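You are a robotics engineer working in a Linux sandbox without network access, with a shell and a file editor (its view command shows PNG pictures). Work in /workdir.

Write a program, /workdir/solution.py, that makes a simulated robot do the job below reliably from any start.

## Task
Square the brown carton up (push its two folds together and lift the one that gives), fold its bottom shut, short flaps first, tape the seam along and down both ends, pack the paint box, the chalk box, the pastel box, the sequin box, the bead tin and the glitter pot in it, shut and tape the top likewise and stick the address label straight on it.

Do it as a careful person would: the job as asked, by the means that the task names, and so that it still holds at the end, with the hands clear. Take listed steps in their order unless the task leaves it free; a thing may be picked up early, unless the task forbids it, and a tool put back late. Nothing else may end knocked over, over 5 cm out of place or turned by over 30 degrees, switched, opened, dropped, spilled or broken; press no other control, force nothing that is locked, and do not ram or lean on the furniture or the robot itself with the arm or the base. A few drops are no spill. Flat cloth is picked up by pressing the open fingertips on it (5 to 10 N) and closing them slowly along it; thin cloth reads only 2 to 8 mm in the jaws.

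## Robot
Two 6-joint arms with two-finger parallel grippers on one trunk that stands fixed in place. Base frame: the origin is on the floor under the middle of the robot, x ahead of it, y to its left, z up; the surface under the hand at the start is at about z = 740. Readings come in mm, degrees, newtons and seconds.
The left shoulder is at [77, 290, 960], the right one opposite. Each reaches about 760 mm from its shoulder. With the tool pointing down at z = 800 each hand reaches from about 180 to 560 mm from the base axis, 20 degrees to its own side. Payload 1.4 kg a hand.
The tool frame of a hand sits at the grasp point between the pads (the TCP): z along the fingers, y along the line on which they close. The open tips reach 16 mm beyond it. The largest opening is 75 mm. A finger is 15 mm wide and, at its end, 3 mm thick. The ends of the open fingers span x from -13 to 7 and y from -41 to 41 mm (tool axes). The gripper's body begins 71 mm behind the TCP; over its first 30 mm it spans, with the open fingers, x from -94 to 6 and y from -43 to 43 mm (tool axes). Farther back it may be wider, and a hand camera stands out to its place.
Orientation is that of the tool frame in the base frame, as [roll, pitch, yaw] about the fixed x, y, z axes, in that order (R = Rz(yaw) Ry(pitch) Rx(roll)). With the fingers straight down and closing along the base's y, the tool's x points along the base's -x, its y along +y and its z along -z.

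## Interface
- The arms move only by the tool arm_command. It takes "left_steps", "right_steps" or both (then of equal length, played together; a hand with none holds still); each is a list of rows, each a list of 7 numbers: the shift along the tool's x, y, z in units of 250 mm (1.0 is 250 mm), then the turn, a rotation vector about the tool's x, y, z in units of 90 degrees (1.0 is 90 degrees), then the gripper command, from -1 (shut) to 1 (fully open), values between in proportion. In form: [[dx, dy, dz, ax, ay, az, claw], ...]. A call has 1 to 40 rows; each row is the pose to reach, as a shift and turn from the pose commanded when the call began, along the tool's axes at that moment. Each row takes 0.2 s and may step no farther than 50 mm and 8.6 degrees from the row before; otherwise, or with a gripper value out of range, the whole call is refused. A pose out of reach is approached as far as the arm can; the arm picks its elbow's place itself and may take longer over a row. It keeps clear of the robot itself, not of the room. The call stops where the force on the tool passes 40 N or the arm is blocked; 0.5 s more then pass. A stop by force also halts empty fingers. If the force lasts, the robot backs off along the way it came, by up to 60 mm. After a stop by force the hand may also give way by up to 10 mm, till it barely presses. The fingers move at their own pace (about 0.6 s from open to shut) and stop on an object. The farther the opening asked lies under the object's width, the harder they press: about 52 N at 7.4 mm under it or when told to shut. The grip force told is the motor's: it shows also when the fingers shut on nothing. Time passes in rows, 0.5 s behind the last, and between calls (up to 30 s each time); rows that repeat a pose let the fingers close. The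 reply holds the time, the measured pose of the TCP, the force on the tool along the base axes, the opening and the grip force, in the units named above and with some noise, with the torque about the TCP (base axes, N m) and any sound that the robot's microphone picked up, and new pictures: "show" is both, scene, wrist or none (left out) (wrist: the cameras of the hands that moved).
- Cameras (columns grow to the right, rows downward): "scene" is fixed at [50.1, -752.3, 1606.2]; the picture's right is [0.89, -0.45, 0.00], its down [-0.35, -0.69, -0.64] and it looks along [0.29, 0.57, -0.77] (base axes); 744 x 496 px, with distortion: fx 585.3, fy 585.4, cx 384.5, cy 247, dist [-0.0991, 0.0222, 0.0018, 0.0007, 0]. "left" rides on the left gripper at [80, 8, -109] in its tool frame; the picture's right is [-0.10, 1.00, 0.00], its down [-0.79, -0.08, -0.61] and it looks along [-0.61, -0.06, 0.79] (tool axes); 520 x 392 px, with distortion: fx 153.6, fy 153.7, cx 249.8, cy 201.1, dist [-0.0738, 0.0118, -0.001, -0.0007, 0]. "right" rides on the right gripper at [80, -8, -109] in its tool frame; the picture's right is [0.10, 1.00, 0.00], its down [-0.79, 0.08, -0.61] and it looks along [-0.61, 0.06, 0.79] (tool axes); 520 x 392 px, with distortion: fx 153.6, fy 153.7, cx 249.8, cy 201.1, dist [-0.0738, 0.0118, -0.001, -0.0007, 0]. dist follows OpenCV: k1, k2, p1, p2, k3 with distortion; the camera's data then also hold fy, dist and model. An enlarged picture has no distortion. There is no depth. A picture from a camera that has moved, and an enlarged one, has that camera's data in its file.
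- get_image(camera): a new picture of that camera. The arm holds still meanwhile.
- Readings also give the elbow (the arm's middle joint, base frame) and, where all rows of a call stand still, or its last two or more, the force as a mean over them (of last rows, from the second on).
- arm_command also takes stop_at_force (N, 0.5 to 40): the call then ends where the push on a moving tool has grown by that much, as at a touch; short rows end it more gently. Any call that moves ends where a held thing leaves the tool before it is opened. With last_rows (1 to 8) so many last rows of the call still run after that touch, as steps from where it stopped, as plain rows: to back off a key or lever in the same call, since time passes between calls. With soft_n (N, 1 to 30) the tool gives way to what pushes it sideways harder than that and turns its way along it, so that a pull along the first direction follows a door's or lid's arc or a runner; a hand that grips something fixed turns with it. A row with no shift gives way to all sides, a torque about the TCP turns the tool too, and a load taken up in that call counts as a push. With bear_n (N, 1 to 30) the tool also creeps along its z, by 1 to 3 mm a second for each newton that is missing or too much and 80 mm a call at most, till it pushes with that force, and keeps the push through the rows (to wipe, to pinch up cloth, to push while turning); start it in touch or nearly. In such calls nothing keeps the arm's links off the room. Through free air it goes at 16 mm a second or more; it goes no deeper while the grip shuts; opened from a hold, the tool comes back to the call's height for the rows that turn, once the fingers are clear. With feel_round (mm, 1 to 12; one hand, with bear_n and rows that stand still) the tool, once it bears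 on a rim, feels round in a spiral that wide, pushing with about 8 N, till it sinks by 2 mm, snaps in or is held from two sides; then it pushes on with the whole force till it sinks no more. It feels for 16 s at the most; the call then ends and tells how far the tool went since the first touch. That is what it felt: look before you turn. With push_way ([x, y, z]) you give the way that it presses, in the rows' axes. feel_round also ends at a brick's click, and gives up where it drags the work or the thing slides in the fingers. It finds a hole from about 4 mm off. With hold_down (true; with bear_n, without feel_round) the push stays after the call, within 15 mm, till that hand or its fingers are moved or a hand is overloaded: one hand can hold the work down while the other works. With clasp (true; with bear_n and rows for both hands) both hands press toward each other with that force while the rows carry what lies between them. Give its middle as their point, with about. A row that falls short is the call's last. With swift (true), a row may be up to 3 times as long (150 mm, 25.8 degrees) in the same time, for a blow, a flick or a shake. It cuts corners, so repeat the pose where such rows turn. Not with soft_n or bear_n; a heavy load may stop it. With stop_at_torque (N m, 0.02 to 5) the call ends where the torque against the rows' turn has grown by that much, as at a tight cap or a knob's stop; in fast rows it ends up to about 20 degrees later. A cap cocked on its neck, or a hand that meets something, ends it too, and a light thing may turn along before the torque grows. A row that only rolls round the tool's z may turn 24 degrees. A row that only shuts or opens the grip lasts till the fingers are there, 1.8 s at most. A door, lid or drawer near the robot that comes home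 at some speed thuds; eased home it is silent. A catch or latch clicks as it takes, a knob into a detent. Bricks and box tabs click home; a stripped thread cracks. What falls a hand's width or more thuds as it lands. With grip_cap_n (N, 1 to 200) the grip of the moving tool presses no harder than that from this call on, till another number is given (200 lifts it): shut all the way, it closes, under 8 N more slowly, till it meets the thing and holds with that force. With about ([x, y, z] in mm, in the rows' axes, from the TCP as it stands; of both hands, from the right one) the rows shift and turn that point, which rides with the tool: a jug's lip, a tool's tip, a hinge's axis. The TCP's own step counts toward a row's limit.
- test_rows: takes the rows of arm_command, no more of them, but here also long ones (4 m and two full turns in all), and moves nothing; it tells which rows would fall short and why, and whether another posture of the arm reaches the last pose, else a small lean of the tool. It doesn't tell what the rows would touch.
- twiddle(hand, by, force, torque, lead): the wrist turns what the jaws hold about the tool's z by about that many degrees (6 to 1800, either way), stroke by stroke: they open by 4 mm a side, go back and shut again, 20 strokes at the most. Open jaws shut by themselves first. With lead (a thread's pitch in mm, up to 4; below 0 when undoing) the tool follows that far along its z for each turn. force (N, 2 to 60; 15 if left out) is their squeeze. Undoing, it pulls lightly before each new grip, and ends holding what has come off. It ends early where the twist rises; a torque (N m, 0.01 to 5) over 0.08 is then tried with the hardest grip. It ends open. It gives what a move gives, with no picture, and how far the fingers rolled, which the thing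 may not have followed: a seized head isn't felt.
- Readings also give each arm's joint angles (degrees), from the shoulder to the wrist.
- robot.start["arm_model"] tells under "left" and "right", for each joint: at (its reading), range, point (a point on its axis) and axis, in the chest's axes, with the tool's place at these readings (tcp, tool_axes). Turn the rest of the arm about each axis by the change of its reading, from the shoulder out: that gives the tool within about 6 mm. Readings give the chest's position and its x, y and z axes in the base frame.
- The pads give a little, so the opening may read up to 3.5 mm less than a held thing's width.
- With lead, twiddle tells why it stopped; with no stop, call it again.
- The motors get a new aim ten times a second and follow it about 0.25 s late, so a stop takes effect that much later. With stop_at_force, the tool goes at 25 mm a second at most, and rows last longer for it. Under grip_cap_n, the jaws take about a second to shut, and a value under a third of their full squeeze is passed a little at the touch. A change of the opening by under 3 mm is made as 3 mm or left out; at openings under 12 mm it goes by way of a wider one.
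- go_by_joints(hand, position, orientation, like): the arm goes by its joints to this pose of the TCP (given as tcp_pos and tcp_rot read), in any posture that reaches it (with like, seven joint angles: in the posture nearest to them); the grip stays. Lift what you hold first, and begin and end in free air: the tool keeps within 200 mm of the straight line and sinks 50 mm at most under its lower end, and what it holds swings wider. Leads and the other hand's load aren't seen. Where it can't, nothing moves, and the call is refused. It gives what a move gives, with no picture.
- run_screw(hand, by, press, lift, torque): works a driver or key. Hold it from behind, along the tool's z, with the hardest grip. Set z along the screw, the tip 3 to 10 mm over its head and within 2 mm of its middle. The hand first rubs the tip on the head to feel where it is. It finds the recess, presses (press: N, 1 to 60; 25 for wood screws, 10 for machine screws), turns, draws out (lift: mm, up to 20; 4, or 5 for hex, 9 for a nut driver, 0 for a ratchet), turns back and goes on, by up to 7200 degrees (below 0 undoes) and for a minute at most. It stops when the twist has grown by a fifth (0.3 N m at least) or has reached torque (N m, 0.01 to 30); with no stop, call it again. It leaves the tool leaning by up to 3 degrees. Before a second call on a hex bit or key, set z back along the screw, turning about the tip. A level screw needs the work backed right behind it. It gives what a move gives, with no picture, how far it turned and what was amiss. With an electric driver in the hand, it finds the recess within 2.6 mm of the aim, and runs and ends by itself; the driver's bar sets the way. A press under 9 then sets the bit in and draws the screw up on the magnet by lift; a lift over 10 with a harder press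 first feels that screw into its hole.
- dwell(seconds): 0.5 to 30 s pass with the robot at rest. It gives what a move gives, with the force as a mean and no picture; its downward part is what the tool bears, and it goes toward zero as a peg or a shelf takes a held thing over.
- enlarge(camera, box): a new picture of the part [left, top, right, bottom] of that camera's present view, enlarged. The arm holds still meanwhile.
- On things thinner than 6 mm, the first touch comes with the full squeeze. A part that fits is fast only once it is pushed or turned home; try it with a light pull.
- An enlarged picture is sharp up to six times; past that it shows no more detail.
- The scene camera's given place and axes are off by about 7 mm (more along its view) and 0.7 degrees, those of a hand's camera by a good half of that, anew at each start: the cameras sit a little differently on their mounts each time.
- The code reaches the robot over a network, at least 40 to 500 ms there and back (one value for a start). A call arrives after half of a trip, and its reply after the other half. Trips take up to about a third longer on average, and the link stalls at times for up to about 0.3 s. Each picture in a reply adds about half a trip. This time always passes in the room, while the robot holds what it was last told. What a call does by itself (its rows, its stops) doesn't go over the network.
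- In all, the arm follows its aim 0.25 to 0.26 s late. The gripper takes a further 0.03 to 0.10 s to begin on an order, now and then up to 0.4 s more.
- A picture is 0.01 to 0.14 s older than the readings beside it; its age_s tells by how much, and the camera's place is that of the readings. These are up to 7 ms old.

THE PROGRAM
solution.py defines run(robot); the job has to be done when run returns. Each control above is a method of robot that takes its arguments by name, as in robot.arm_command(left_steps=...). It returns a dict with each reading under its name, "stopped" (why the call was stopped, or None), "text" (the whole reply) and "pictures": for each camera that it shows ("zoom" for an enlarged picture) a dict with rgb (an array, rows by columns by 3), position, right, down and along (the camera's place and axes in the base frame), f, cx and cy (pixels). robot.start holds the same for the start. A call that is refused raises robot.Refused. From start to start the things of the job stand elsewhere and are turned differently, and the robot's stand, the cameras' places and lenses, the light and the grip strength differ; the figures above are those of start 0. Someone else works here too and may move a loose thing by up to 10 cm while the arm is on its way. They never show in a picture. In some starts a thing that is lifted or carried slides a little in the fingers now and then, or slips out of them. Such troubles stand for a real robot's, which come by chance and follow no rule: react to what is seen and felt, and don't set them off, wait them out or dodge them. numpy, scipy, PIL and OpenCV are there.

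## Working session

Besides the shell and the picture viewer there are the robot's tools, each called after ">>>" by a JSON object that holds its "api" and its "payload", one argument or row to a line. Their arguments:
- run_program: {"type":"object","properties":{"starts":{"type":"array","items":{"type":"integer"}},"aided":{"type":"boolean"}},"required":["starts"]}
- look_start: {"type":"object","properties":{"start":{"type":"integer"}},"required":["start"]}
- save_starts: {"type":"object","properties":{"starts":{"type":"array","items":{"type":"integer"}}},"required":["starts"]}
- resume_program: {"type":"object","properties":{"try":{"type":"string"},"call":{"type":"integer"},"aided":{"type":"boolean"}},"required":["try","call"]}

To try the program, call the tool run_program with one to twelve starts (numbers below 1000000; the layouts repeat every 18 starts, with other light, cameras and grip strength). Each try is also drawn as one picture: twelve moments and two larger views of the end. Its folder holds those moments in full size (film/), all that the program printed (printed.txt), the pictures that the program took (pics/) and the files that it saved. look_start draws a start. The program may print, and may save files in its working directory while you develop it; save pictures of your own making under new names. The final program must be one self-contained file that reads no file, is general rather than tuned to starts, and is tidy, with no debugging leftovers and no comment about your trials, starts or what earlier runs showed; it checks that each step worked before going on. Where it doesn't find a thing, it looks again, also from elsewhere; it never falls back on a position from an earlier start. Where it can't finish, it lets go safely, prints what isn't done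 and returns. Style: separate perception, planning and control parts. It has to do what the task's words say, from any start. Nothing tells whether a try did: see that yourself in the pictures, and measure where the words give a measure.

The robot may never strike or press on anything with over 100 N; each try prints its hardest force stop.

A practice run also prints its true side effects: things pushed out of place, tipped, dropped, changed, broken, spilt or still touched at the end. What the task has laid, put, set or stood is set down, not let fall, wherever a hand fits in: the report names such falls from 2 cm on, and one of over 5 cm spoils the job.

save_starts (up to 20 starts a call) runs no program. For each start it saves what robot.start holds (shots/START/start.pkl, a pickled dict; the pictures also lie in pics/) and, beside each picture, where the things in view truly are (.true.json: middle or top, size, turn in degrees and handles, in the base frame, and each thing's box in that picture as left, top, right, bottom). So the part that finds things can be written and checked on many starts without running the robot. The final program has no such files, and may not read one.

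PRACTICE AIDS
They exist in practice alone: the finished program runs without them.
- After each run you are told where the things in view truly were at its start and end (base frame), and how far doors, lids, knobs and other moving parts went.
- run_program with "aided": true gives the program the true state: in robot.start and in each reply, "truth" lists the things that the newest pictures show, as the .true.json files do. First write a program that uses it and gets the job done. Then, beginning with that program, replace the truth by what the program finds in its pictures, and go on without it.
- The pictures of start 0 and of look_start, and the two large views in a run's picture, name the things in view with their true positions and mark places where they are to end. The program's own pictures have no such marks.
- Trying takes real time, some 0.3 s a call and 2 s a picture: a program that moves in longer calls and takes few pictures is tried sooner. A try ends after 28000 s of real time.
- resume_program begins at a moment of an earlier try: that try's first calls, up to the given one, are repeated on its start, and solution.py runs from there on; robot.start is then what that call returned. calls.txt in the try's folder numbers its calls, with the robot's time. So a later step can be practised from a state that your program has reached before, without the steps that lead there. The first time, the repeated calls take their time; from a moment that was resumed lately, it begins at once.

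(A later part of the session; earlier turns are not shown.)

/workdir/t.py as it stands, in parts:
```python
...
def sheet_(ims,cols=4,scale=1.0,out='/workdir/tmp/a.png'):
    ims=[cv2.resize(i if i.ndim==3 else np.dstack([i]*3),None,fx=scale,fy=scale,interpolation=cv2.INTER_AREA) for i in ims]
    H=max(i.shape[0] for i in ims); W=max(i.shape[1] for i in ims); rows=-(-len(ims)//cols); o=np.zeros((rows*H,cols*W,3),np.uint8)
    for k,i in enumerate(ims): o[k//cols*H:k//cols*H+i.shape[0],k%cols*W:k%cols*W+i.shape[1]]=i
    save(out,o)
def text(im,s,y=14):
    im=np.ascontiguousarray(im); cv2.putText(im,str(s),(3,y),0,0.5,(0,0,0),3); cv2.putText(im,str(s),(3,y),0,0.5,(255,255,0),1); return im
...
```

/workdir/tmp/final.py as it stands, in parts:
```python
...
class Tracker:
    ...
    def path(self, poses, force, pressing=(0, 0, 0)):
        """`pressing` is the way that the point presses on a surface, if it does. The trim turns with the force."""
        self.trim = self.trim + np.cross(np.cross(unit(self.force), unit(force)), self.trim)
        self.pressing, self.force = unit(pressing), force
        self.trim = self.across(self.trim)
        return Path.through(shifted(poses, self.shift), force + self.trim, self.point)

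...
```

View /workdir/runs/095_start109/film.png

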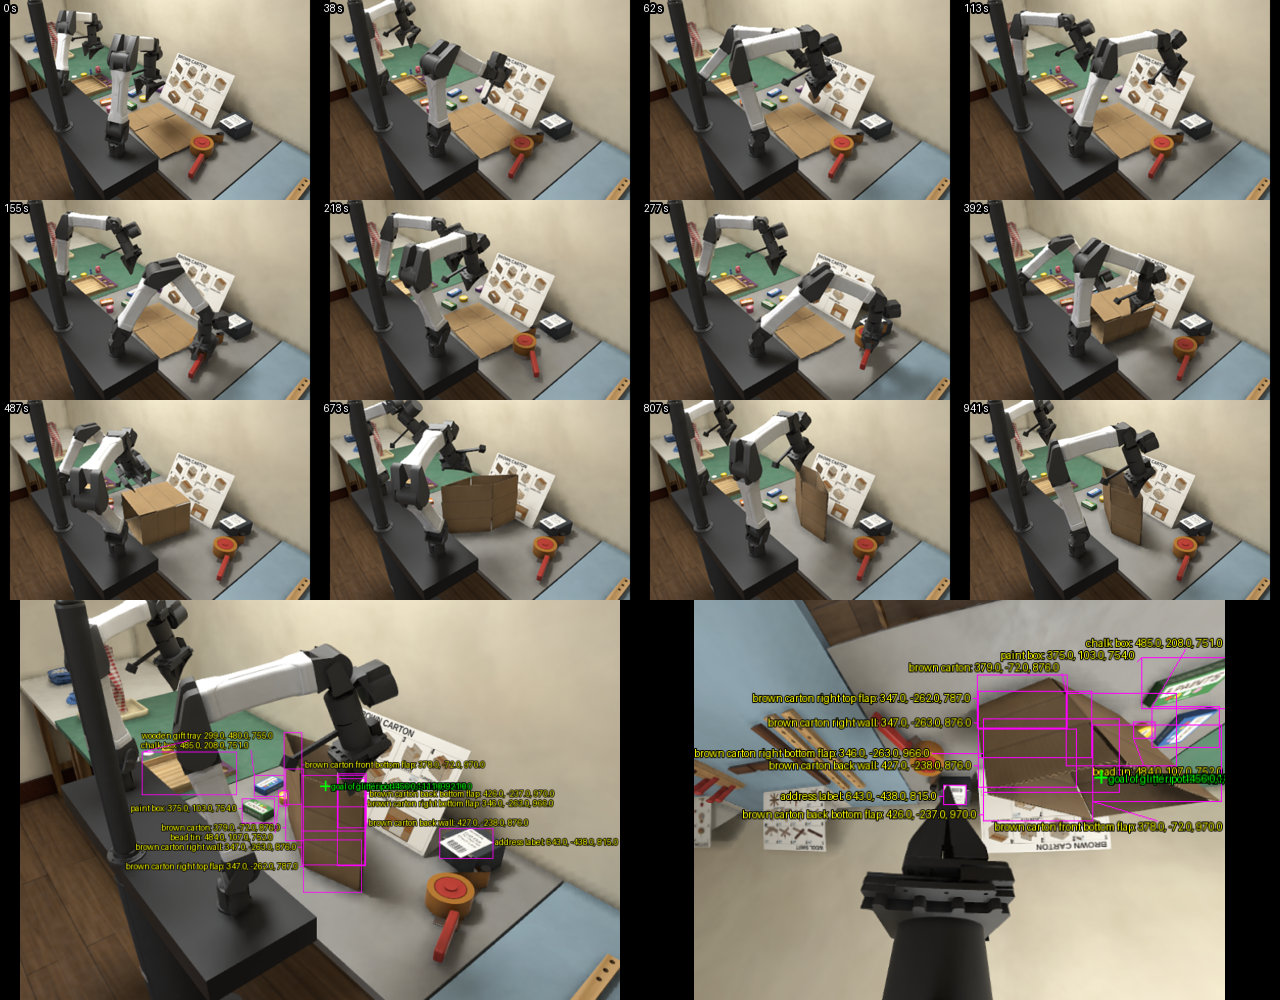

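```bash
cd /workdir; ls runs/095_start109 runs/095_start109/film; ls runs/095_start109/pics | head -150 | grep png | tr '\n' ' '; sed -n 60,175p runs/095_start109/calls.txt | awk '{printf "%s:%s:%s ", $1,$2,substr($4,1,3)}'; echo; tail -n 45 runs/095_start112/calls.txt | awk '{printf "%s:%s:%s ", $1,$2,substr($4,1,3)}'; ls runs/095_start112/pics | grep png | tail -40 | tr '\n' ' '
```

```text
runs/095_start109:
calls.txt
film
film.png
pics
printed.txt
solution.py

runs/095_start109/film:
00_0s.png
01_38s.png
02_62s.png
03_113s.png
04_155s.png
05_218s.png
06_277s.png
07_392s.png
08_487s.png
09_673s.png
10_807s.png
11_941s.png
000_left.png 000_right.png 000_scene.png 007_zoom.png 010_zoom.png 013_zoom.png 015_zoom.png 018_zoom.png 021_zoom.png 023_zoom.png 026_zoom.png 034_zoom.png 037_zoom.png 039_zoom.png 042_zoom.png 045_zoom.png 047_zoom.png 050_zoom.png 053_zoom.png 055_zoom.png 058_zoom.png 060_zoom.png 063_zoom.png 065_zoom.png 068_zoom.png 070_zoom.png 073_zoom.png 075_zoom.png 078_zoom.png 080_zoom.png 083_zoom.png 085_zoom.png 101_zoom.png 103_zoom.png 106_zoom.png 108_zoom.png 123_zoom.png 126_zoom.png 128_zoom.png 130_zoom.png 143_zoom.png 147_zoom.png 150_zoom.png 152_zoom.png 166_zoom.png 169_zoom.png 189_zoom.png 191_zoom.png 222_zoom.png 224_zoom.png 239_zoom.png 241_zoom.png 243_zoom.png 245_zoom.png 256_zoom.png 258_zoom.png 260_zoom.png 262_zoom.png 306_zoom.png 308_zoom.png 311_zoom.png 313_zoom.png 315_zoom.png 317_zoom.png 319_zoom.png 321_zoom.png 328_zoom.png 330_zoom.png 332_zoom.png 334_zoom.png 336_zoom.png 339_zoom.png 341_zoom.png 343_zoom.png 345_zoom.png 60:138.2:enl 61:142.0:arm 62:142.2:enl 63:146.5:arm 64:146.8:enl 65:151.2:arm 66:151.5:enl 67:155.4:arm 68:157.2:arm 69:160.4:arm 70:162.0:arm 71:163.0:go_ 72:164.3:dwe 73:166.3:arm 74:168.7:arm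 75:170.5:arm 76:172.4:arm 77:174.4:arm 78:175.8:arm 79:176.1:enl 80:179.8:arm 81:180.0:enl 82:184.6:arm 83:184.8:enl 84:189.3:arm 85:189.6:enl 86:193.4:arm 87:195.3:arm 88:198.5:arm 89:199.9:arm 90:200.9:go_ 91:202.3:dwe 92:204.3:arm 93:206.7:arm 94:208.4:arm 95:210.4:arm 96:212.4:arm 97:214.0:arm 98:214.3:enl 99:218.3:arm 100:218.6:enl 101:223.7:arm 102:224.0:enl 103:228.6:arm 104:228.8:enl 105:232.5:arm 106:234.7:arm 107:238.0:arm 108:240.4:arm 109:242.8:arm 110:244.4:arm 111:246.0:arm 112:247.1:go_ 113:248.5:dwe 114:250.1:arm 115:250.3:enl 116:251.7:go_ 117:253.1:dwe 118:256.2:arm 119:256.5:enl 120:260.9:arm 121:261.2:enl 122:265.6:arm 123:265.9:enl 124:269.6:arm 125:271.4:arm 126:274.6:arm 127:277.2:arm 128:278.1:go_ 129:279.5:dwe 130:281.5:arm 131:284.1:arm 132:285.9:arm 133:287.8:arm 134:289.8:arm 135:291.1:arm 136:291.4:enl 137:295.8:arm 138:296.0:enl 139:309.6:arm 140:311.2:arm 141:315.6:arm 142:318.6:arm 143:320.2:arm 144:323.8:arm 145:325.6:arm 146:327.0:arm 147:328.6:arm 148:329.9:arm 149:331.4:arm 150:332.6:arm 151:334.0:arm 152:335.4:arm 153:336.8:arm 154:340.1:arm 155:343.0:arm 156:343.3:enl 157:346.7:arm 158:347.0:enl 159:351.8:arm 160:354.8:arm 161:356.6:arm 162:360.0:arm 163:361.8:arm 164:363.2:arm 165:364.6:arm 166:366.8:arm 167:369.2:arm 168:371.0:arm 169:373.6:arm 170:375.3:arm 171:377.1:arm 172:379.5:arm 173:382.0:arm 174:384.2:arm 175:386.5:arm 
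777:1731.1:enl 778:1735.4:arm 779:1735.5:enl 780:1739.6:arm 781:1739.7:enl 782:1744.2:arm 783:1744.3:enl 784:1749.2:arm 785:1749.2:enl 786:1753.8:arm 787:1756.0:arm 788:1757.6:arm 789:1759.0:arm 790:1761.5:arm 791:1761.6:enl 792:1764.5:arm 793:1764.6:enl 794:1767.6:arm 795:1767.7:enl 796:1774.1:arm 797:1775.9:arm 798:1779.1:arm 799:1780.1:arm 800:1781.1:arm 801:1782.1:arm 802:1783.1:arm 803:1786.3:arm 804:1789.8:arm 805:1789.8:enl 806:1793.1:arm 807:1793.2:enl 808:1798.2:arm 809:1798.2:enl 810:1802.5:arm 811:1802.8:enl 812:1807.3:arm 813:1807.4:enl 814:1812.8:arm 815:1812.9:enl 816:1817.6:arm 817:1819.8:arm 818:1821.4:arm 819:1822.8:arm 820:1826.8:arm 821:1830.3:arm 746_zoom.png 748_zoom.png 750_zoom.png 752_zoom.png 758_zoom.png 761_zoom.png 763_zoom.png 773_zoom.png 775_zoom.png 777_zoom.png 779_zoom.png 781_zoom.png 783_zoom.png 789_zoom.png 791_zoom.png 793_zoom.png 804_zoom.png 806_zoom.png 808_zoom.png 810_zoom.png 812_zoom.png 814_zoom.png 823_zoom.png 825_zoom.png 827_zoom.png 837_zoom.png 839_zoom.png 841_zoom.png 843_zoom.png 845_zoom.png 848_zoom.png 854_zoom.png 856_zoom.png 858_zoom.png 868_zoom.png 870_zoom.png 872_zoom.png 874_zoom.png 876_zoom.png 878_zoom.png 
```

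```bash
cd /workdir && sed -n 175,290p runs/095_start109/calls.txt | awk '{printf "%s:%s:%s ", $1,$2,substr($4,1,3)}'; cat > pz.py <<'E'
from t import *
def pz(run,lo,hi,cols=5,scale=0.5,step=1):
    fs=[f for f in sorted(glob.glob('/workdir/runs/%s/pics/*_zoom.png'%run)) if lo<=int(os.path.basename(f).split('_')[0])<=hi][::step]
    sheet_([text(cv2.imread(f)[:,:,::-1],os.path.basename(f)) for f in fs],cols,scale)
E
./py - <<'E'
from pz import *
pz('095_start109',166,315)
E
```

```text
175:386.5:arm 176:389.3:arm 177:391.9:arm 178:394.6:arm 179:397.1:arm 180:400.9:dwe 181:406.4:arm 182:409.0:arm 183:410.8:arm 184:414.0:arm 185:414.3:enl 186:418.0:arm 187:418.2:enl 188:423.1:arm 189:427.8:arm 190:429.6:arm 191:432.6:arm 192:438.5:arm 193:440.3:arm 194:444.5:arm 195:448.3:arm 196:458.1:dwe 197:462.1:arm 198:464.7:arm 199:469.5:arm 200:469.7:enl 201:474.7:arm 202:474.9:enl 203:477.2:arm 204:477.5:enl 205:479.0:arm 206:479.2:enl 207:487.1:arm 208:492.2:arm 209:494.0:arm 210:496.8:arm 211:505.2:arm 212:506.9:arm 213:510.3:arm 214:515.5:arm 215:515.8:enl 216:521.7:arm 217:522.0:enl 218:524.8:arm 219:525.1:enl 220:526.6:arm 221:526.9:enl 222:534.7:arm 223:538.1:arm 224:539.9:arm 225:541.3:arm 226:542.9:arm 227:544.2:arm 228:545.5:arm 229:546.8:arm 230:548.2:arm 231:549.6:arm 232:550.8:arm 233:552.4:arm 234:553.6:arm 235:554.8:arm 236:556.2:arm 237:557.5:arm 238:558.6:arm 239:560.2:arm 240:561.4:arm 241:562.8:arm 242:564.1:arm 243:565.3:arm 244:566.7:arm 245:567.9:arm 246:569.0:arm 247:570.4:arm 248:571.5:arm 249:572.7:arm 250:573.9:arm 251:575.3:arm 252:576.5:arm 253:577.7:arm 254:578.9:arm 255:580.0:arm 256:581.6:arm 257:583.4:arm 258:585.0:arm 259:586.2:arm 260:587.3:arm 261:592.6:arm 262:596.2:arm 263:596.5:enl 264:600.1:arm 265:600.4:enl 266:607.1:arm 267:607.4:enl 268:613.0:arm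 269:613.2:enl 270:620.1:arm 271:620.4:enl 272:625.9:arm 273:626.2:enl 274:633.3:arm 275:633.6:enl 276:635.6:arm 277:635.8:enl 278:639.1:arm 279:641.5:arm 280:643.1:arm 281:644.6:arm 282:650.8:arm 283:651.0:enl 284:653.0:arm 285:653.2:enl 286:660.3:arm 287:660.6:enl 288:666.1:arm 289:666.4:enl 290:672.7:arm 
```

View /workdir/tmp/a.png

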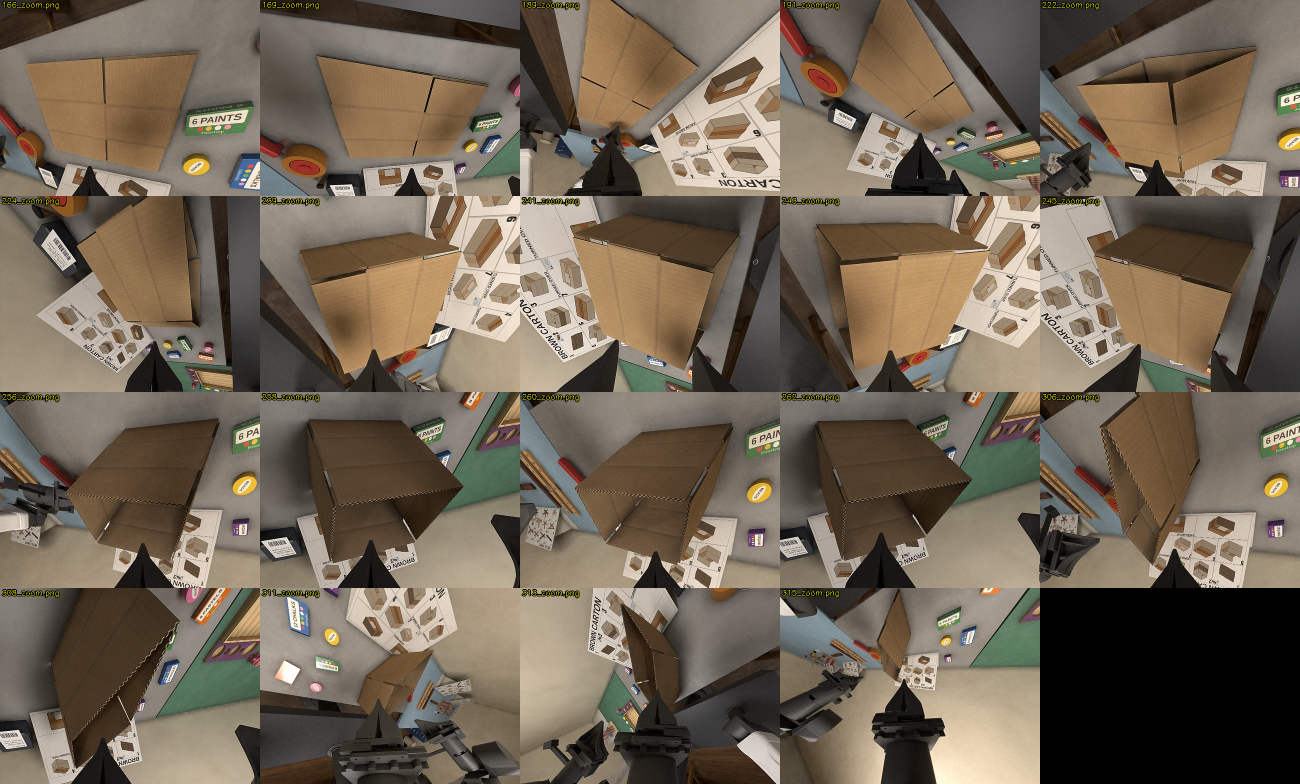

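```bash
cd /workdir && grep -n "^def plan_turn" m/e_plan2.py; sed -n '/^def plan_clasp/,/^def plan_seam_hold/p' m/e_plan2.py | sed -n '28,200p'; sed -n '/^def find_carton/,/^def taped_shares/p' m/d_see.py; sed -n '/^class Carton/,/^# ---/p' m/c_things.py; sed -n '/^def locate/,/^def closed/p' m/d_see.py
```

```text
190:def plan_turn(planner, carton, goal):
    return np.interp(angles, (0, 15, 90, 150), (0, 240, 360, 370))


def plan_fold(planner, hand, carton, k, angles):
    """A hand coming up to flap k and folding it through these angles, and the forces for that."""
    angles = np.r_[angles[0], angles[0], angles]
    radii, side = np.interp(angles, (0, 90, 140), (68, 61, 58)), carton.side(k)
    flaps = carton.flap(k, angles)
    points = apply(flaps, vec(0, 4, radii))
    points[:2] += rotate(side, ((0, 35, 60), (0, 16, 4)))
    inward = heading(-side[:3, 1])
    nominal = vec(0.5 * inward - 35 * SIDE[hand], np.interp(angles, (0, 90, 150), (22, 48, 72)), 0)
    middle = -(WIDTH if k % 2 else LENGTH) / 2
    others_half = Box.spanning(side, (-130, middle - 80, 0), (130, middle + 9, 220))
    others = [carton.flap_box(j) for j in range(4) if j % 2 != k % 2] + [others_half]

    def build(p):
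        return tip_at(points, tool_axes(nominal + blend(p.reshape(-1, 3, 3), (0, 75, 150), angles)))

    gauge = planner.gauge(hand, 0, touching=True, without=['carton'],
                          boxes=carton.wall_boxes() + others + [carton.flap_box(k, angles)], other=None)
    poses = planner.solve(gauge, build, np.zeros(9), (16, 9, 25) * 3, 'fold a flap')[1]
    return poses, -flaps[:, :3, 1] * (crease_torque(angles) / radii)[:, None]


def plan_pinch(planner, hand, moving, k, along, other=None):
    """How a hand pinches the upright long flap k of a moving carton, near this place along the seam.

    Gives the merit of that, and the poses: above the flap, on it along the way, and above it.
    """
    above, options = vec(60, *np.zeros(len(moving.frame) - 2), 60), []
    gauge = planner.gauge(hand, 40, touching=True, without=['carton'], boxes=moving.boxes(), other=other)
    for way in (0, 180):
        def build(p, way=way):
            on_flap = pose(vec(np.clip(p[:, :1], -100, 100), 0, FLAP - 10), leaning(vec(p[:, 1:], 0, way)))
            return raised(moving.flap(k) @ on_flap, above)

        best, margin = planner.choose(gauge, build, (along * (2 - k), 0), (40, 20))
        options.append((min(margin, 12) - 0.05 * norm(best - (along * (2 - k), 0)), build(best[None])[0]))
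    return max(options, key=lambda option: option[0])


def plan_turn(planner, carton, goal):
    """A hand that takes the carton to this frame by a long flap, and its poses."""
    moving = carton._replace(frame=between(carton.frame, goal, np.r_[0, np.linspace(0, 1, 7), 1]))
    options = [(*plan_pinch(planner, hand, moving, k, 0), hand) for hand, k in itertools.product(HANDS, (1, 3))]
    merit, poses, hand = max(options, key=lambda option: option[0])
    if merit < -5:
        raise Trouble('neither arm has room to turn the carton')
    return hand, poses


def plan_unskew(planner, carton, overshoot):
    """Both hands' poses as each holds a long flap and they shear the carton past square and back to it."""
    skews = carton.skew * vec(1, 1, 0.5, 0, 0, 0, 0) - np.sign(carton.skew) * overshoot * vec(0, 0, 0, 0, 1, 0, 0)
    moving, options = carton._replace(frame=np.tile(carton.frame, (len(skews), 1, 1)), skew=skews), []
    for k in (1, 3):
        merit, left = plan_pinch(planner, 'left', moving, k, 70)
        second_merit, right = plan_pinch(planner, 'right', moving, 4 - k, -70, left)
        options.append((min(merit, second_merit), {'left': left, 'right': right}))
    merit, plans = max(options, key=lambda option: option[0])
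    if merit < -8:
        raise Trouble('the arms have no room to square the standing carton')
    return plans


def plan_seam_hold(planner, carton, first):
def find_carton(views, edges, guess, hiders=()):
    """The standing carton and its upper flaps, near a guess. It can be out of square only while no flap is bent."""
    def carton(p):
        return Carton(lying(p), guess.middle, p[..., 3:7], loose * p[..., 7])

    loose = bool(guess.middle == ON_FLAPS and guess.flaps.max() < 40)
    starts = np.r_[flat_place(guess.frame), guess.flaps, 0] + sweep_over(AROUND, AROUND, (-20, 0, 20), *[(0,)] * 5)
    sweeps = [(7, range(-40, 41, 5))] * loose + [(3 + k, range(-30, 95, 6)) for k in range(4)]
    terms = [(lambda view: cardboard(view, edges, guess.flaps.min() > 70), lambda p: corners_of(carton(p).boxes()))]
    found = locate(views, terms, starts, (12, 12, 6, 5, 5, 5, 5, 8), hiders, sweeps, vec(0, 0, 0, 10, 10, 10, 10, 4))
    best = carton(found.value)
    return found._replace(value=best._replace(flaps=np.where(np.abs(best.flaps) < 14, 0, best.flaps)))


def taped_shares(views, carton):
class Carton(namedtuple('Carton', 'frame middle flaps skew', defaults=[0.0])):
    """The carton standing. The frame is on the table, y along the seam; `middle` is the height of the walls' middle.

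    Sides are numbered 0 to 3: +y (short), -x (long), -y (short), +x (long).
    `flaps` are the upper flaps' angles, 0 upright.
    `skew` is how far the short walls are turned from square.
    """

    @property
    def top(self):
        return self.middle + LONG_HINGE + CARD / 2

    def side(self, k):
        """The frame at the middle of a side's upper crease: y outward, z up."""
        if k % 2:
            return self.frame @ level_pose((k - 2) * WIDTH / 2 * cos(self.skew), (k - 2) * WIDTH / 2 * sin(self.skew),
                                           self.middle + LONG_HINGE, 90 * k)
        return self.frame @ level_pose(0, (1 - k) * LENGTH / 2, self.middle + SHORT_HINGE, 90 * k + self.skew)

    def flap(self, k, angle=None):
        """The frame at a flap's crease: y out of its outer face, z toward its edge."""
        return turned(self.side(k), EX, self.flaps[..., k] if angle is None else angle)

    def flap_box(self, k, angle=None):
        half = (LENGTH if k % 2 else WIDTH - 8) / 2 - 1
        return Box.spanning(self.flap(k, angle), (-half, -CARD / 2, 0), (half, CARD / 2, FLAP))

    def wall_boxes(self):
        halves = [(LENGTH if k % 2 else WIDTH) / 2 + CARD / 2 for k in range(4)]
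        walls = [Box.spanning(self.side(k), (-h, -CARD / 2, -self.middle - (LONG_HINGE if k % 2 else SHORT_HINGE)),
                              (h, CARD / 2, 0))
                 for k, h in enumerate(halves)]
        bottom = Box.spanning(self.frame, (-WIDTH / 2, -LENGTH / 2, 0), (WIDTH / 2, LENGTH / 2, 2 * CARD))
        return walls + [bottom] * (self.middle < ON_FLAPS)

    def boxes(self):
        return self.wall_boxes() + [self.flap_box(k) for k in range(4)]

    def facing(self, yaw):
        """The same carton, described by whichever of its two frames is nearer to this yaw."""
        if abs(wrap(yaw_of(self.frame) - yaw)) <= 90:
            return self
        return self._replace(frame=turned(self.frame, EZ, 180), flaps=np.roll(self.flaps, 2))


# --------------------------------------------------------------------------------- the goods, the gun and the label
def locate(views, terms, starts, spread, hiders=(), sweeps=(), pull=0.0):
    """The parameters that fit the views best, searched for near the likeliest of `starts`.

    Each term is a function that marks pixels of a view, and one that gives the shape which should cover them.
    `sweeps` names parameters with all the values to try for them;
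    `pull` holds parameters near those of the first start.
    """
    starts, spread = np.atleast_2d(starts).astype(float), np.asarray(spread, float)
    images = [[marks(view) for view in views] for marks, _ in terms]
    rough, fine = ([[Evidence(view, image, hiders, scale) for view, image in zip(views, some)] for some in images]
                   for scale in (0.25, 0.75))

    def merit_by(evidences):
        merits = [covering(some, shape) for some, (_, shape) in zip(evidences, terms)]
        return lambda tried: sum(merit(tried) for merit in merits) - (pull * np.abs(tried - starts[0])).sum(-1)

    merit = merit_by(rough)
    best, _ = max((search(merit, start, spread, 9, 96) for start in likeliest(starts, merit(starts), 30, 3)),
                  key=lambda f: f[1])
    for share in (0.6, 0.3) if sweeps else ():
        for index, values in sweeps:
            tried = np.tile(best, (len(values) + 1, 1))
            tried[1:, index] = values
            best = tried[np.argmax(merit(tried))]
        best, _ = search(merit, best, share * spread, 7, 96)
    best, _ = search(merit_by(fine), best, spread / 5, 8, 64)
    solids = terms[0][1](best[None])
    agreed, shown, whole = np.transpose([(e.sums(solids)[0], e.sums(solids, e.seen)[0], e.area(solids))
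                                         for e in fine[0]])
    return Found(best, float(agreed.sum() / max(shown.sum(), 1)), float(np.max(shown / np.maximum(whole, 1))))


def closed(image, view, millimetres):
```

View /workdir/runs/095_start112/film.png

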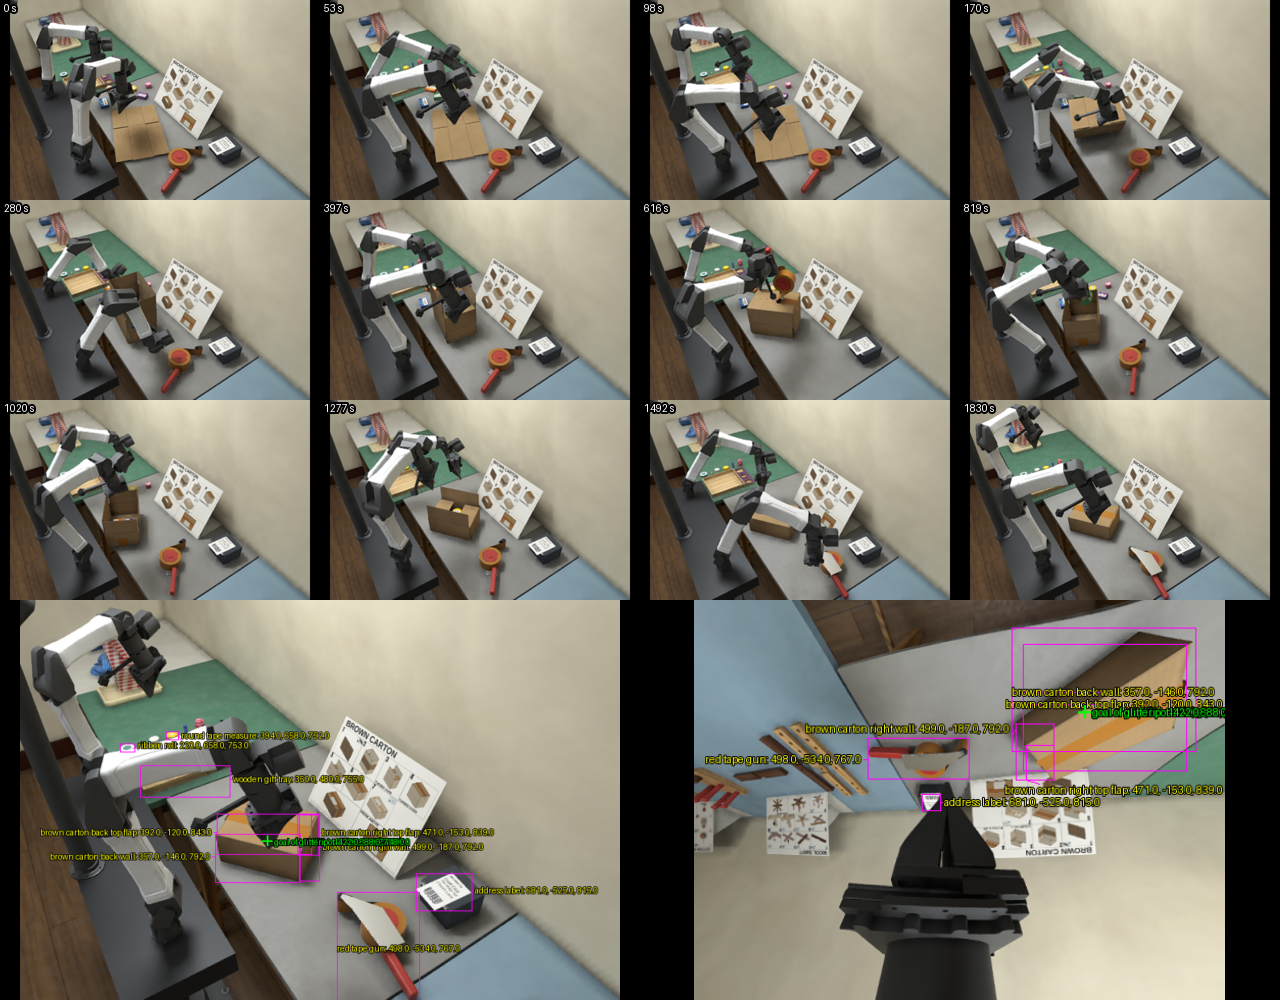

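```bash
cd /workdir && grep -H "held thing left\|slipped\|does not hold\|not over the" runs/08[5-9]*/printed.txt runs/09*/printed.txt | sed 's/runs.//; s/.printed.txt:Trying to//; s/a move was stopped: stopped in//; s/; the comm.*//' ; ls runs | grep -c "^09\|^08[5-9]"; sed -n '/^HANDLE/,/^def feeder_box/p' m/c_things.py; sed -n '/^def find_gun/,/^def find_grip/p' m/d_see.py; sed -n '/^def gun_load/,/^def plan_gun_pull/p' m/e_plan2.py; ./py - <<'E'
from pz import *
pz('095_start112',735,793,4,0.62)
E
```

```text
087_start36 pack the chalk box: the left hand does not hold what it should
087_start40 tape the bottom:  row 9 (right hand): the held thing left the tool
087_start40 pack the sequin box: the left hand does not hold what it should
087_start40 pack the bead tin:  row 6 (left hand): the held thing left the tool
087_start40 tape the top:  row 10 (right hand): the held thing left the tool
087_start52 pack the glitter pot: the left hand does not hold what it should
087_start52 pack the glitter pot: the left hand does not hold what it should
087_start53 square the carton up:  row 7 (right hand): the held thing left the tool
087_start53 pack the chalk box: the left hand does not hold what it should
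088_start40 fetch:  row 9 (right hand): the held thing left the tool
089_start40/printed.txt:<run_path>.Trouble:  row 8 (right hand): the held thing left the tool
091_start54 pack the chalk box: the left hand does not hold what it should
091_start56 tape the bottom:  row 11 (right hand): the held thing left the tool
091_start58 pack the bead tin: the left hand does not hold what it should
091_start60 pack the sequin box: the left hand does not hold what it should
092_start79 pack the paint box: the left hand does not hold what it should
092_start80 stick the label on: the label is not over the carton
092_start80 stick the label on: the label is not over the carton
092_start80 stick the label on: the label is not over the carton
092_start80 stick the label on: the label is not over the carton
092_start83 pack the glitter pot: the left hand does not hold what it should
092_start85 pack the chalk box: the left hand does not hold what it should
092_start87 pack the chalk box:  row 9 (left hand): the held thing left the tool
092_start88 pack the pastel box:  row 6 (left hand): the held thing left the tool
092_start88 tape the top:  row 11 (right hand): the held thing left the tool
092_start88 put the tape gun back:  row 7 (right hand): the held thing left the tool
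094_start102 pack the paint box: the left hand does not hold what it should
094_start103 pack the pastel box: the left hand does not hold what it should
094_start107 tape the bottom:  row 4 (right hand): the held thing left the tool
094_start92 pack the sequin box: the left hand does not hold what it should
094_start96 pack the paint box: the left hand does not hold what it should
094_start97 pack the chalk box: the left hand does not hold what it should
095_start109 square the carton up:  row 12 (right hand): the held thing left the tool
095_start112 pack the sequin box: the left hand does not hold what it should
095_start112 tape the top:  row 37 (right hand): the held thing left the tool
095_start115 pack the paint box: the left hand does not hold what it should
74
HANDLE = ((-294, 22, -15), (-169, 43, 15))
GUN_CENTRE, GUN_WEIGHT = vec(-110, 42, -4), 3.7
GUN_BALLS = np.array([(0, 0, z, 13) for z in (-17, 0, 17)] + [(-30, 20, z, 17) for z in (-15, 12)]
                     + [(-107 + 30 * cos(a), 60 + 30 * sin(a), 0, 32) for a in range(0, 360, 45)]
                     + [(x, 32.5, 0, 18) for x in range(-280, -170, 25)], float)


def gun_grip(p):
    """The tool in the gun's frame, from its place along and across the handle, its lean to the roller and its turn."""
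    p = np.asarray(p, float)
    return pose(vec(p[..., 0], 32.5, p[..., 1]), leaning(vec(p[..., 2], 0, p[..., 3])))


def gun_boxes(frame):
    return [Box.spanning(frame, *span)
            for span in (HANDLE, ((-160, 22, -29), (-53, 95, 27)), ((-143, 5, -29), (-70, 112, 27)),
                                                    ((-60, -12, -29), (12, 40, 27)))]


# The label's frame is at its middle, x along its length and away from the end that stands out over the feeder.
LABEL_LENGTH, LABEL_WIDTH, FEEDER_HEIGHT = 114.0, 76.0, 75.0


def label_corners(frame):
    return apply_each(frame, vec((-1, 1, 1, -1), (-1, -1, 1, 1), 0) * (LABEL_LENGTH / 2, LABEL_WIDTH / 2, 0))


def label_thirds(frame, droops):
    """The corners of the thirds of a label held by one end; each droops from the one before by one of these angles."""
    third, hinge, corners = LABEL_LENGTH / 3, frame @ pose(-LABEL_LENGTH / 2 * EX), []
    for droop in np.moveaxis(droops, -1, 0):
        hinge = turned(hinge, EY, droop)
        corners.append(apply_each(hinge, vec((0, 1, 1, 0), (-1, -1, 1, 1), 0) * (third, LABEL_WIDTH / 2, 0)))
        hinge = hinge @ pose(third * EX)
    return corners


def feeder_box(label):
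def find_gun(views, guess=None, hiders=()):
    """The frame of the tape gun as it lies: roughly from its roll and its handle, then from its red parts alone."""
    def frame(p):
        return lying(p, GUN_LYING) @ inv(ROLL)

    def red(view):
        return closed(Colours(view).like(RED, 0.45, 2, 25), view, 1)

    def red_parts(p):
        return [drum(frame(p) @ HUB, HUB_RADIUS, 0, 0.1), Box.spanning(frame(p), *HANDLE).corners()]

    def coloured(view):
        return closed(np.maximum(Colours(view).like(TAPE_ROLL, 0.72, 2, 16), red(view)), view, 3)

    def coloured_parts(p):
        return [drum(frame(p) @ ROLL, ROLL_RADIUS, -TAPE_WIDTH / 2, TAPE_WIDTH / 2), red_parts(p)[1]]

    if guess is None:
        starts = sweep_over(range(250, 700, 25), range(-650, -150, 25), range(-45, 120, 15))
    else:
        starts = flat_place(guess @ ROLL) + sweep_over(range(-120, 121, 20), range(-120, 121, 20), range(-45, 46, 15))
    rough = locate(views, [(coloured, coloured_parts), (red, red_parts)], starts, (12, 12, 8), hiders)
    found = locate(views, [(red, red_parts)], rough.value, (5, 5, 3), hiders)
    return found._replace(value=frame(found.value))


def find_grip(view, tool, guess):
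def gun_load(grip):
    local = inv(gun_grip(grip))
    return Load(np.column_stack([apply_each(local, GUN_BALLS[:, :3]), GUN_BALLS[:, 3]]), apply(local, GUN_CENTRE),
                GUN_WEIGHT, 22.0)


def taping_pose(carton, y, z, slope):
    """The gun's frame with its roller across the seam at y, z from the middle of the carton's top."""
    x = -vec(0, cos(slope), sin(slope))
    return carton.frame @ pose(vec(0, y, carton.top + np.asarray(z, float)), aim(np.broadcast_to(-EX, x.shape), x))


def slope_at(y):
    return np.interp(y, (-76, 95), (UPRIGHT, LEANING))


def taping_yaw(carton, station):
    """How the carton has to stand for the gun to pass between the left arm and the robot's trunk."""
    return 47.0 if carton.middle == ON_FLAPS else float(np.interp(station[0], (390, 425), (32, 39)))


def plan_gun_grasp(planner, gun, grip):
    """The easiest grip near this one for the lying gun, and the margin that it leaves."""
    def build(p):
        return raised(gun @ gun_grip(grip + p * (0, 0, 1, 0))[:, None], vec(70, 0))

    best, margin = planner.choose(planner.gauge('right', 50, touching=True, without=['gun'], other=None), build, (0,),
                                  (1.5,), rounds=2)
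    return grip + best * vec(0, 0, 1, 0), margin


def plan_gun_place(planner, gun, keep_clear):
    """A place near this one where the lying gun can be taken with either grip."""
    gauge = planner.gauge('right', 50, touching=True, without=['gun', 'carton'], other=None)
    boxes = keep_clear + planner.boxes(['gun', 'carton'])
    handle, balls = pose((TAPING_GRIP[0], 32.5, 0)), GUN_BALLS[:, :3]
    rightmost = apply_each(gun, balls)[:, 1].min()

    def frames(p):
        return lying(p, GUN_LYING) @ inv(handle)

    def build(p):
        return raised(frames(p)[:, None] @ gun_grip([TAPING_GRIP, TURNING_GRIP] * 2), vec(0, 0, 70, 70))

    def cost(poses):
        points = apply_each(poses[:, 0] @ inv(gun_grip(TAPING_GRIP)), balls)
        free = np.min([(box.distance(points) - GUN_BALLS[:, 3]).min(-1) for box in boxes], 0)
        on_table = planner.edges.margin(apply(poses[:, :1] @ inv(gun_grip(TAPING_GRIP)), GUN_CENTRE))
        too_far_right = rightmost - 70 - points[..., 1].min(-1)
        return np.maximum(25 - free, 0) + 2 * np.maximum(75 - on_table, 0) + 0.5 * np.maximum(too_far_right, 0)

    here = flat_place(gun @ handle)
    return frames(planner.solve(gauge, build, here + (0, 0, 25), (40, 40, 30), 'turn the tape gun', cost, 0)[0])


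def plan_gun_pull(planner, gun):
```

View /workdir/tmp/a.png

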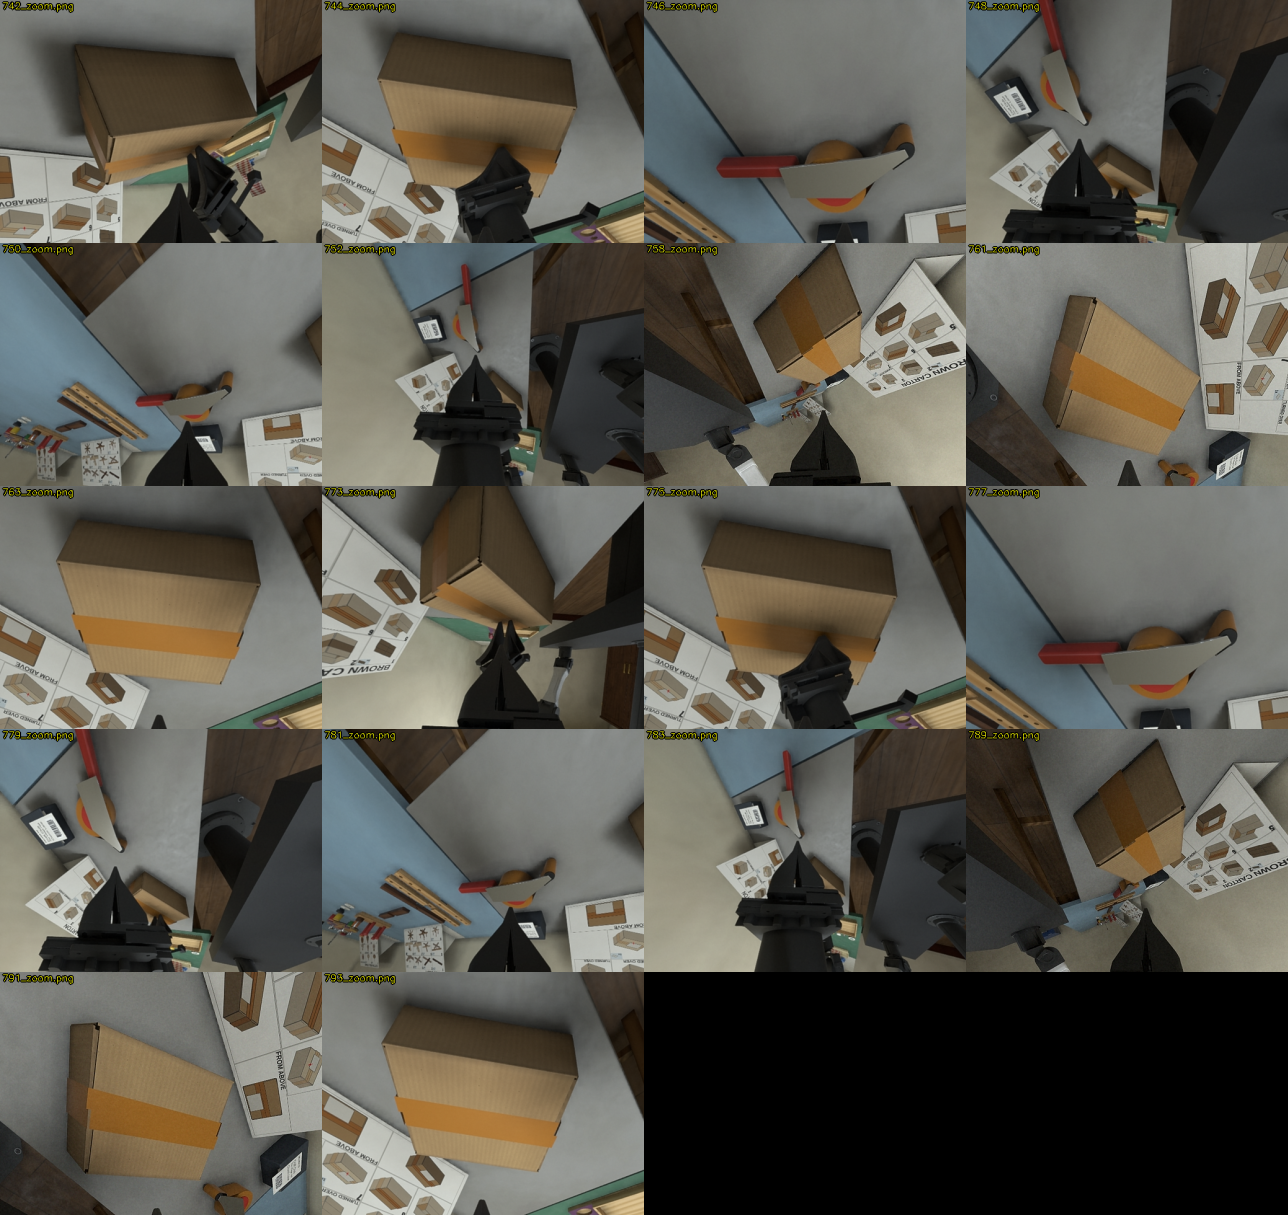

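```bash
cd /workdir && cat runs/095_start109/pics/256_zoom.json; echo; cat runs/095_start109/pics/000_left.json; echo; cat mk; cat embed.py; sed -n 1,28p m/d_see.py; cat ideal.py | head -60
```

```text
{"position": [211.6, 60.9, 1173.0], "right": [0.2905, 0.85, -0.4394], "down": [0.4861, 0.2644, 0.8329], "along": [0.8242, -0.4557, -0.3364], "f": 269.9, "cx": 289.0, "cy": 339.5, "age_s": 0.049}
{"position": [251.5, 525.7, 1065.1], "right": [0.0959, 0.9952, 0.022], "down": [0.7865, -0.0893, 0.6111], "along": [0.6101, -0.0414, -0.7913], "f": 153.6, "cx": 249.8, "cy": 201.1, "fy": 153.7, "dist": [-0.0738, 0.0118, -0.001, -0.0007, 0], "model": "radial", "age_s": 0.027}
#!/bin/bash
# ./mk [extra.py ...]   env: R="run.start:state ..."  U=until
cd /workdir; cat m/*.py dev.py "$@" > solution.py
[ -n "$U" ] && echo "UNTIL = $U" >> solution.py
echo "VERBOSE = True" >> solution.py; [ -n "$W" ] && echo "WATCH = ($W); SNAP = ${SN:-0}" >> solution.py
[ -n "$R" ] && python3 - $R <<'P'
import sys,pickle,zlib,base64,glob
out=[]
for a in sys.argv[1:]:
    t,k,*u=a.split(':'); t,s=(t+'.*').split('.')[:2]; d=glob.glob(f'/workdir/runs/{int(t):03d}_start{s}')[0]
    n,b=pickle.load(open(d+'/states.pkl','rb'))[k]
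    out.append((n,base64.b64encode(zlib.compress(b)).decode(),int(u[0]) if u else None)); print('resume',d.split('/')[-1],n)
open('/workdir/solution.py','a').write('\nRESUMES=%r\n'%out)
P
python3 -m py_compile solution.py; date +%T
import sys,pickle,zlib,base64,glob
t,c=sys.argv[1].split(':'); d=glob.glob(f'/workdir/runs/{int(t):03d}_*')[0]
S=pickle.load(open(d+'/states.pkl','rb')); n=int(open(d+'/calls.txt').read().strip().split('\n')[-1].split()[0]); off=n-max(S); c=int(c) if c else n
open('/workdir/solution.py','a').write('\nRESUME=(%d,%r)\n'%(c,base64.b64encode(zlib.compress(pickle.dumps(S[c-off]))).decode()))
print('resume',d.split('/')[-1],c)
# ======================================================================================================= perception
def camera_pose(picture):
    return pose(picture['position'], aim(picture['along'], picture['right']))


def camera_matrix(picture):
    fx, fy = picture['f'], picture.get('fy', picture['f'])
    return np.array([[fx, 0, picture['cx']], [0, fy, picture['cy']], [0, 0, 1.0]])


class Lens:
    """A hand camera's mount and optics, and the tint that white has in it."""

    def __init__(self, picture, tool):
        self.mount, self.matrix = inv(tool) @ camera_pose(picture), camera_matrix(picture)
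        self.distortion = np.asarray(picture.get('dist', np.zeros(5)), float)
        self.size, self.white = np.array(np.shape(picture['rgb'])[1::-1], float), np.zeros(2)

    def box_around(self, points):
        """The part of the picture that holds these points of the tool frame."""
        rays = apply_each(inv(self.mount), points)
        rays = np.clip(rays / np.maximum(rays[:, 2:], 1), -2, 2) * (1, 1, 0) + EZ
        pixels = cv2.projectPoints(rays, np.zeros(3), np.zeros(3), self.matrix, self.distortion)[0][:, 0]
        half = self.size / 2 * np.clip((np.ptp(pixels, axis=0) / self.size).max(), 1 / 6, 1)
        middle = np.clip((pixels.min(0) + pixels.max(0)) / 2, half, self.size - half)
        return [int(round(v)) for v in (*(middle - half), *(middle + half))]


# offline: the whole job in an ideal world, to see whether everything can be planned
exec(open("/workdir/t.py").read())
import traceback
src=open('/workdir/dry2.py').read()
L=pickle.load(open('/workdir/tmp/layouts.pkl','rb'))
_d=lambda *a:None
def say(*a):
    if a[0] in ("   stage",) or a[0]=="   pick" and a[1]<-5: print(STEP,*a)
class Fake:
    n=0; fresh={}
    class Refused(Exception): pass
    def __init__(s,n):
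        s.start=pickle.load(open(f'/workdir/shots/{n}/start.pkl','rb')); s.T={}; s.o={'left':75,'right':75}; s.m={}; s.calls=s.pics=s.rows=0; s.width=None
        for h in s.o: s.T[h]=pose(s.start[h+'_tcp_pos'],Rotation.from_euler('xyz',s.start[h+'_tcp_rot'],degrees=True).as_matrix()); s.m[h]=inv(s.T[h])@camera_pose(s.start['pictures'][h])
    def r(s):
        d=dict(stopped=None,text='t: 0',t=0); s.calls+=1
        for h,T in s.T.items():
            a=s.job.arms[h]; T=s.real.get(h,T) if hasattr(s,'real') else T
            d.update({h+'_tcp_pos':T[:3,3],h+'_tcp_rot':Rotation.from_matrix(T[:3,:3]).as_euler('xyz',degrees=True),h+'_wrist_force':[0,0,0],h+'_opening':s.o[h]})
        return d
    def arm_command(s,**k):
        for h in s.T:
            if h+'_steps' in k:
                w=np.array(k[h+'_steps']); P=pose(w[:,:3]*250,from_rotvec(w[:,3:6]*90)); d,a=gap(np.concatenate([pose()[None],P[:-1]]),P); s.rows+=len(w)
                if d.max()>50 or a.max()>8.6 or len(w)>40: print('ROW TOO LONG',d.max(),a.max(),len(w),STEP)
                s.T[h]=s.T[h]@P[-1]; s.o[h]=max(37.5*(w[-1,6]+1),s.width(h))
        return s.r()
    def go_by_joints(s,hand,position,orientation,**k): return s.r()
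    def __getattr__(s,n):
        if n=='real': raise AttributeError
        return lambda **k:s.r()
def world(n):
    global find_edges,taped_shares,find_label_over_carton,find_tube,find_carton,find_gun,find_label,find_good,find_grip,STEP
    t=L[n]; t.setdefault('red tape gun',dict(centre=[L[n]['address label']['centre'][0]-240,-400,0],yaw=30)); R=Fake(n); job=R.job=Job(R); F=lambda v:Found(v,1,1); P=lambda k,z,d=0:level_pose(*t[k]['centre'][:2],z,t[k]['yaw']+d)
    tube=Tube(P('brown carton',TABLE,90),2); gun=P('red tape gun',TABLE+GUN_LYING)@pose((141.5,-50.5,0))
    e=pickle.load(open('/workdir/tmp/tab.pkl','rb'))[n]; find_edges=lambda v:Edges(e[0],e[2]); find_tube=lambda v,edges,guess=None,hiders=():F(guess or tube); find_carton=lambda v,edges,guess,hiders=():F(guess); find_gun=lambda v,g=None,h=():F(gun if g is None else g)
    find_label=lambda v,g=None,h=():F(P('address label',815,90)); find_good=lambda v,good,guess=None,reach=0,hiders=():F(P(good.name,TABLE) if guess is None else guess)
    find_label_over_carton=lambda v,c,g,d:F(g)
    taped_shares=lambda v,c:[1]
    find_grip=lambda v,tool,g:g
    def look(hand,points): R.pics+=1
    job.rig.look=look
    def width(h):
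        a=job.arms[h]; p=place_of(a.goal); c=[0]
        if a.load.weight and R.o[h]>0: return R.o[h] if a.asked_opening==0 else 0
        if h=='right' and job.gun is not None and norm(apply(inv(job.gun),p)-(-192,32.5,0))<15: c.append(21)
        c+=[g.size[1 if g.round or abs(f[:3,1]@a.goal[:3,1])>0.7 else 0]-1 for g,f in job.goods.items() if h=='left' and job.obstacles[g.name] and norm(p-place_of(f))<45]
        if job.carton is not None and any(job.carton.flap_box(k).distance(p[None])[0]<2 for k in(1,3)): c.append(3)
        if job.label is not None and hasattr(job,'pinch'): c.append(0.3)
        return max(c)
    R.width=width
    mv=job.rig.move
    def ideal_move(paths,**o):
        s=mv(paths,**o)
        for h in paths: a=job.arms[h]; a.read=a.sent
        for h,a in job.arms.items(): a.tool=a.goal
        return s
    job.rig.move=ideal_move
    edge=SHEETS[n]; job.sheet=sheet_plane(*edge); job.obstacles['sheet']=sheet_boxes(job.sheet); job.obstacles['unknown']=[block((140,-900,TABLE),(1200,900,850))]
    for a in job.arms.values(): a.adrift=False
```

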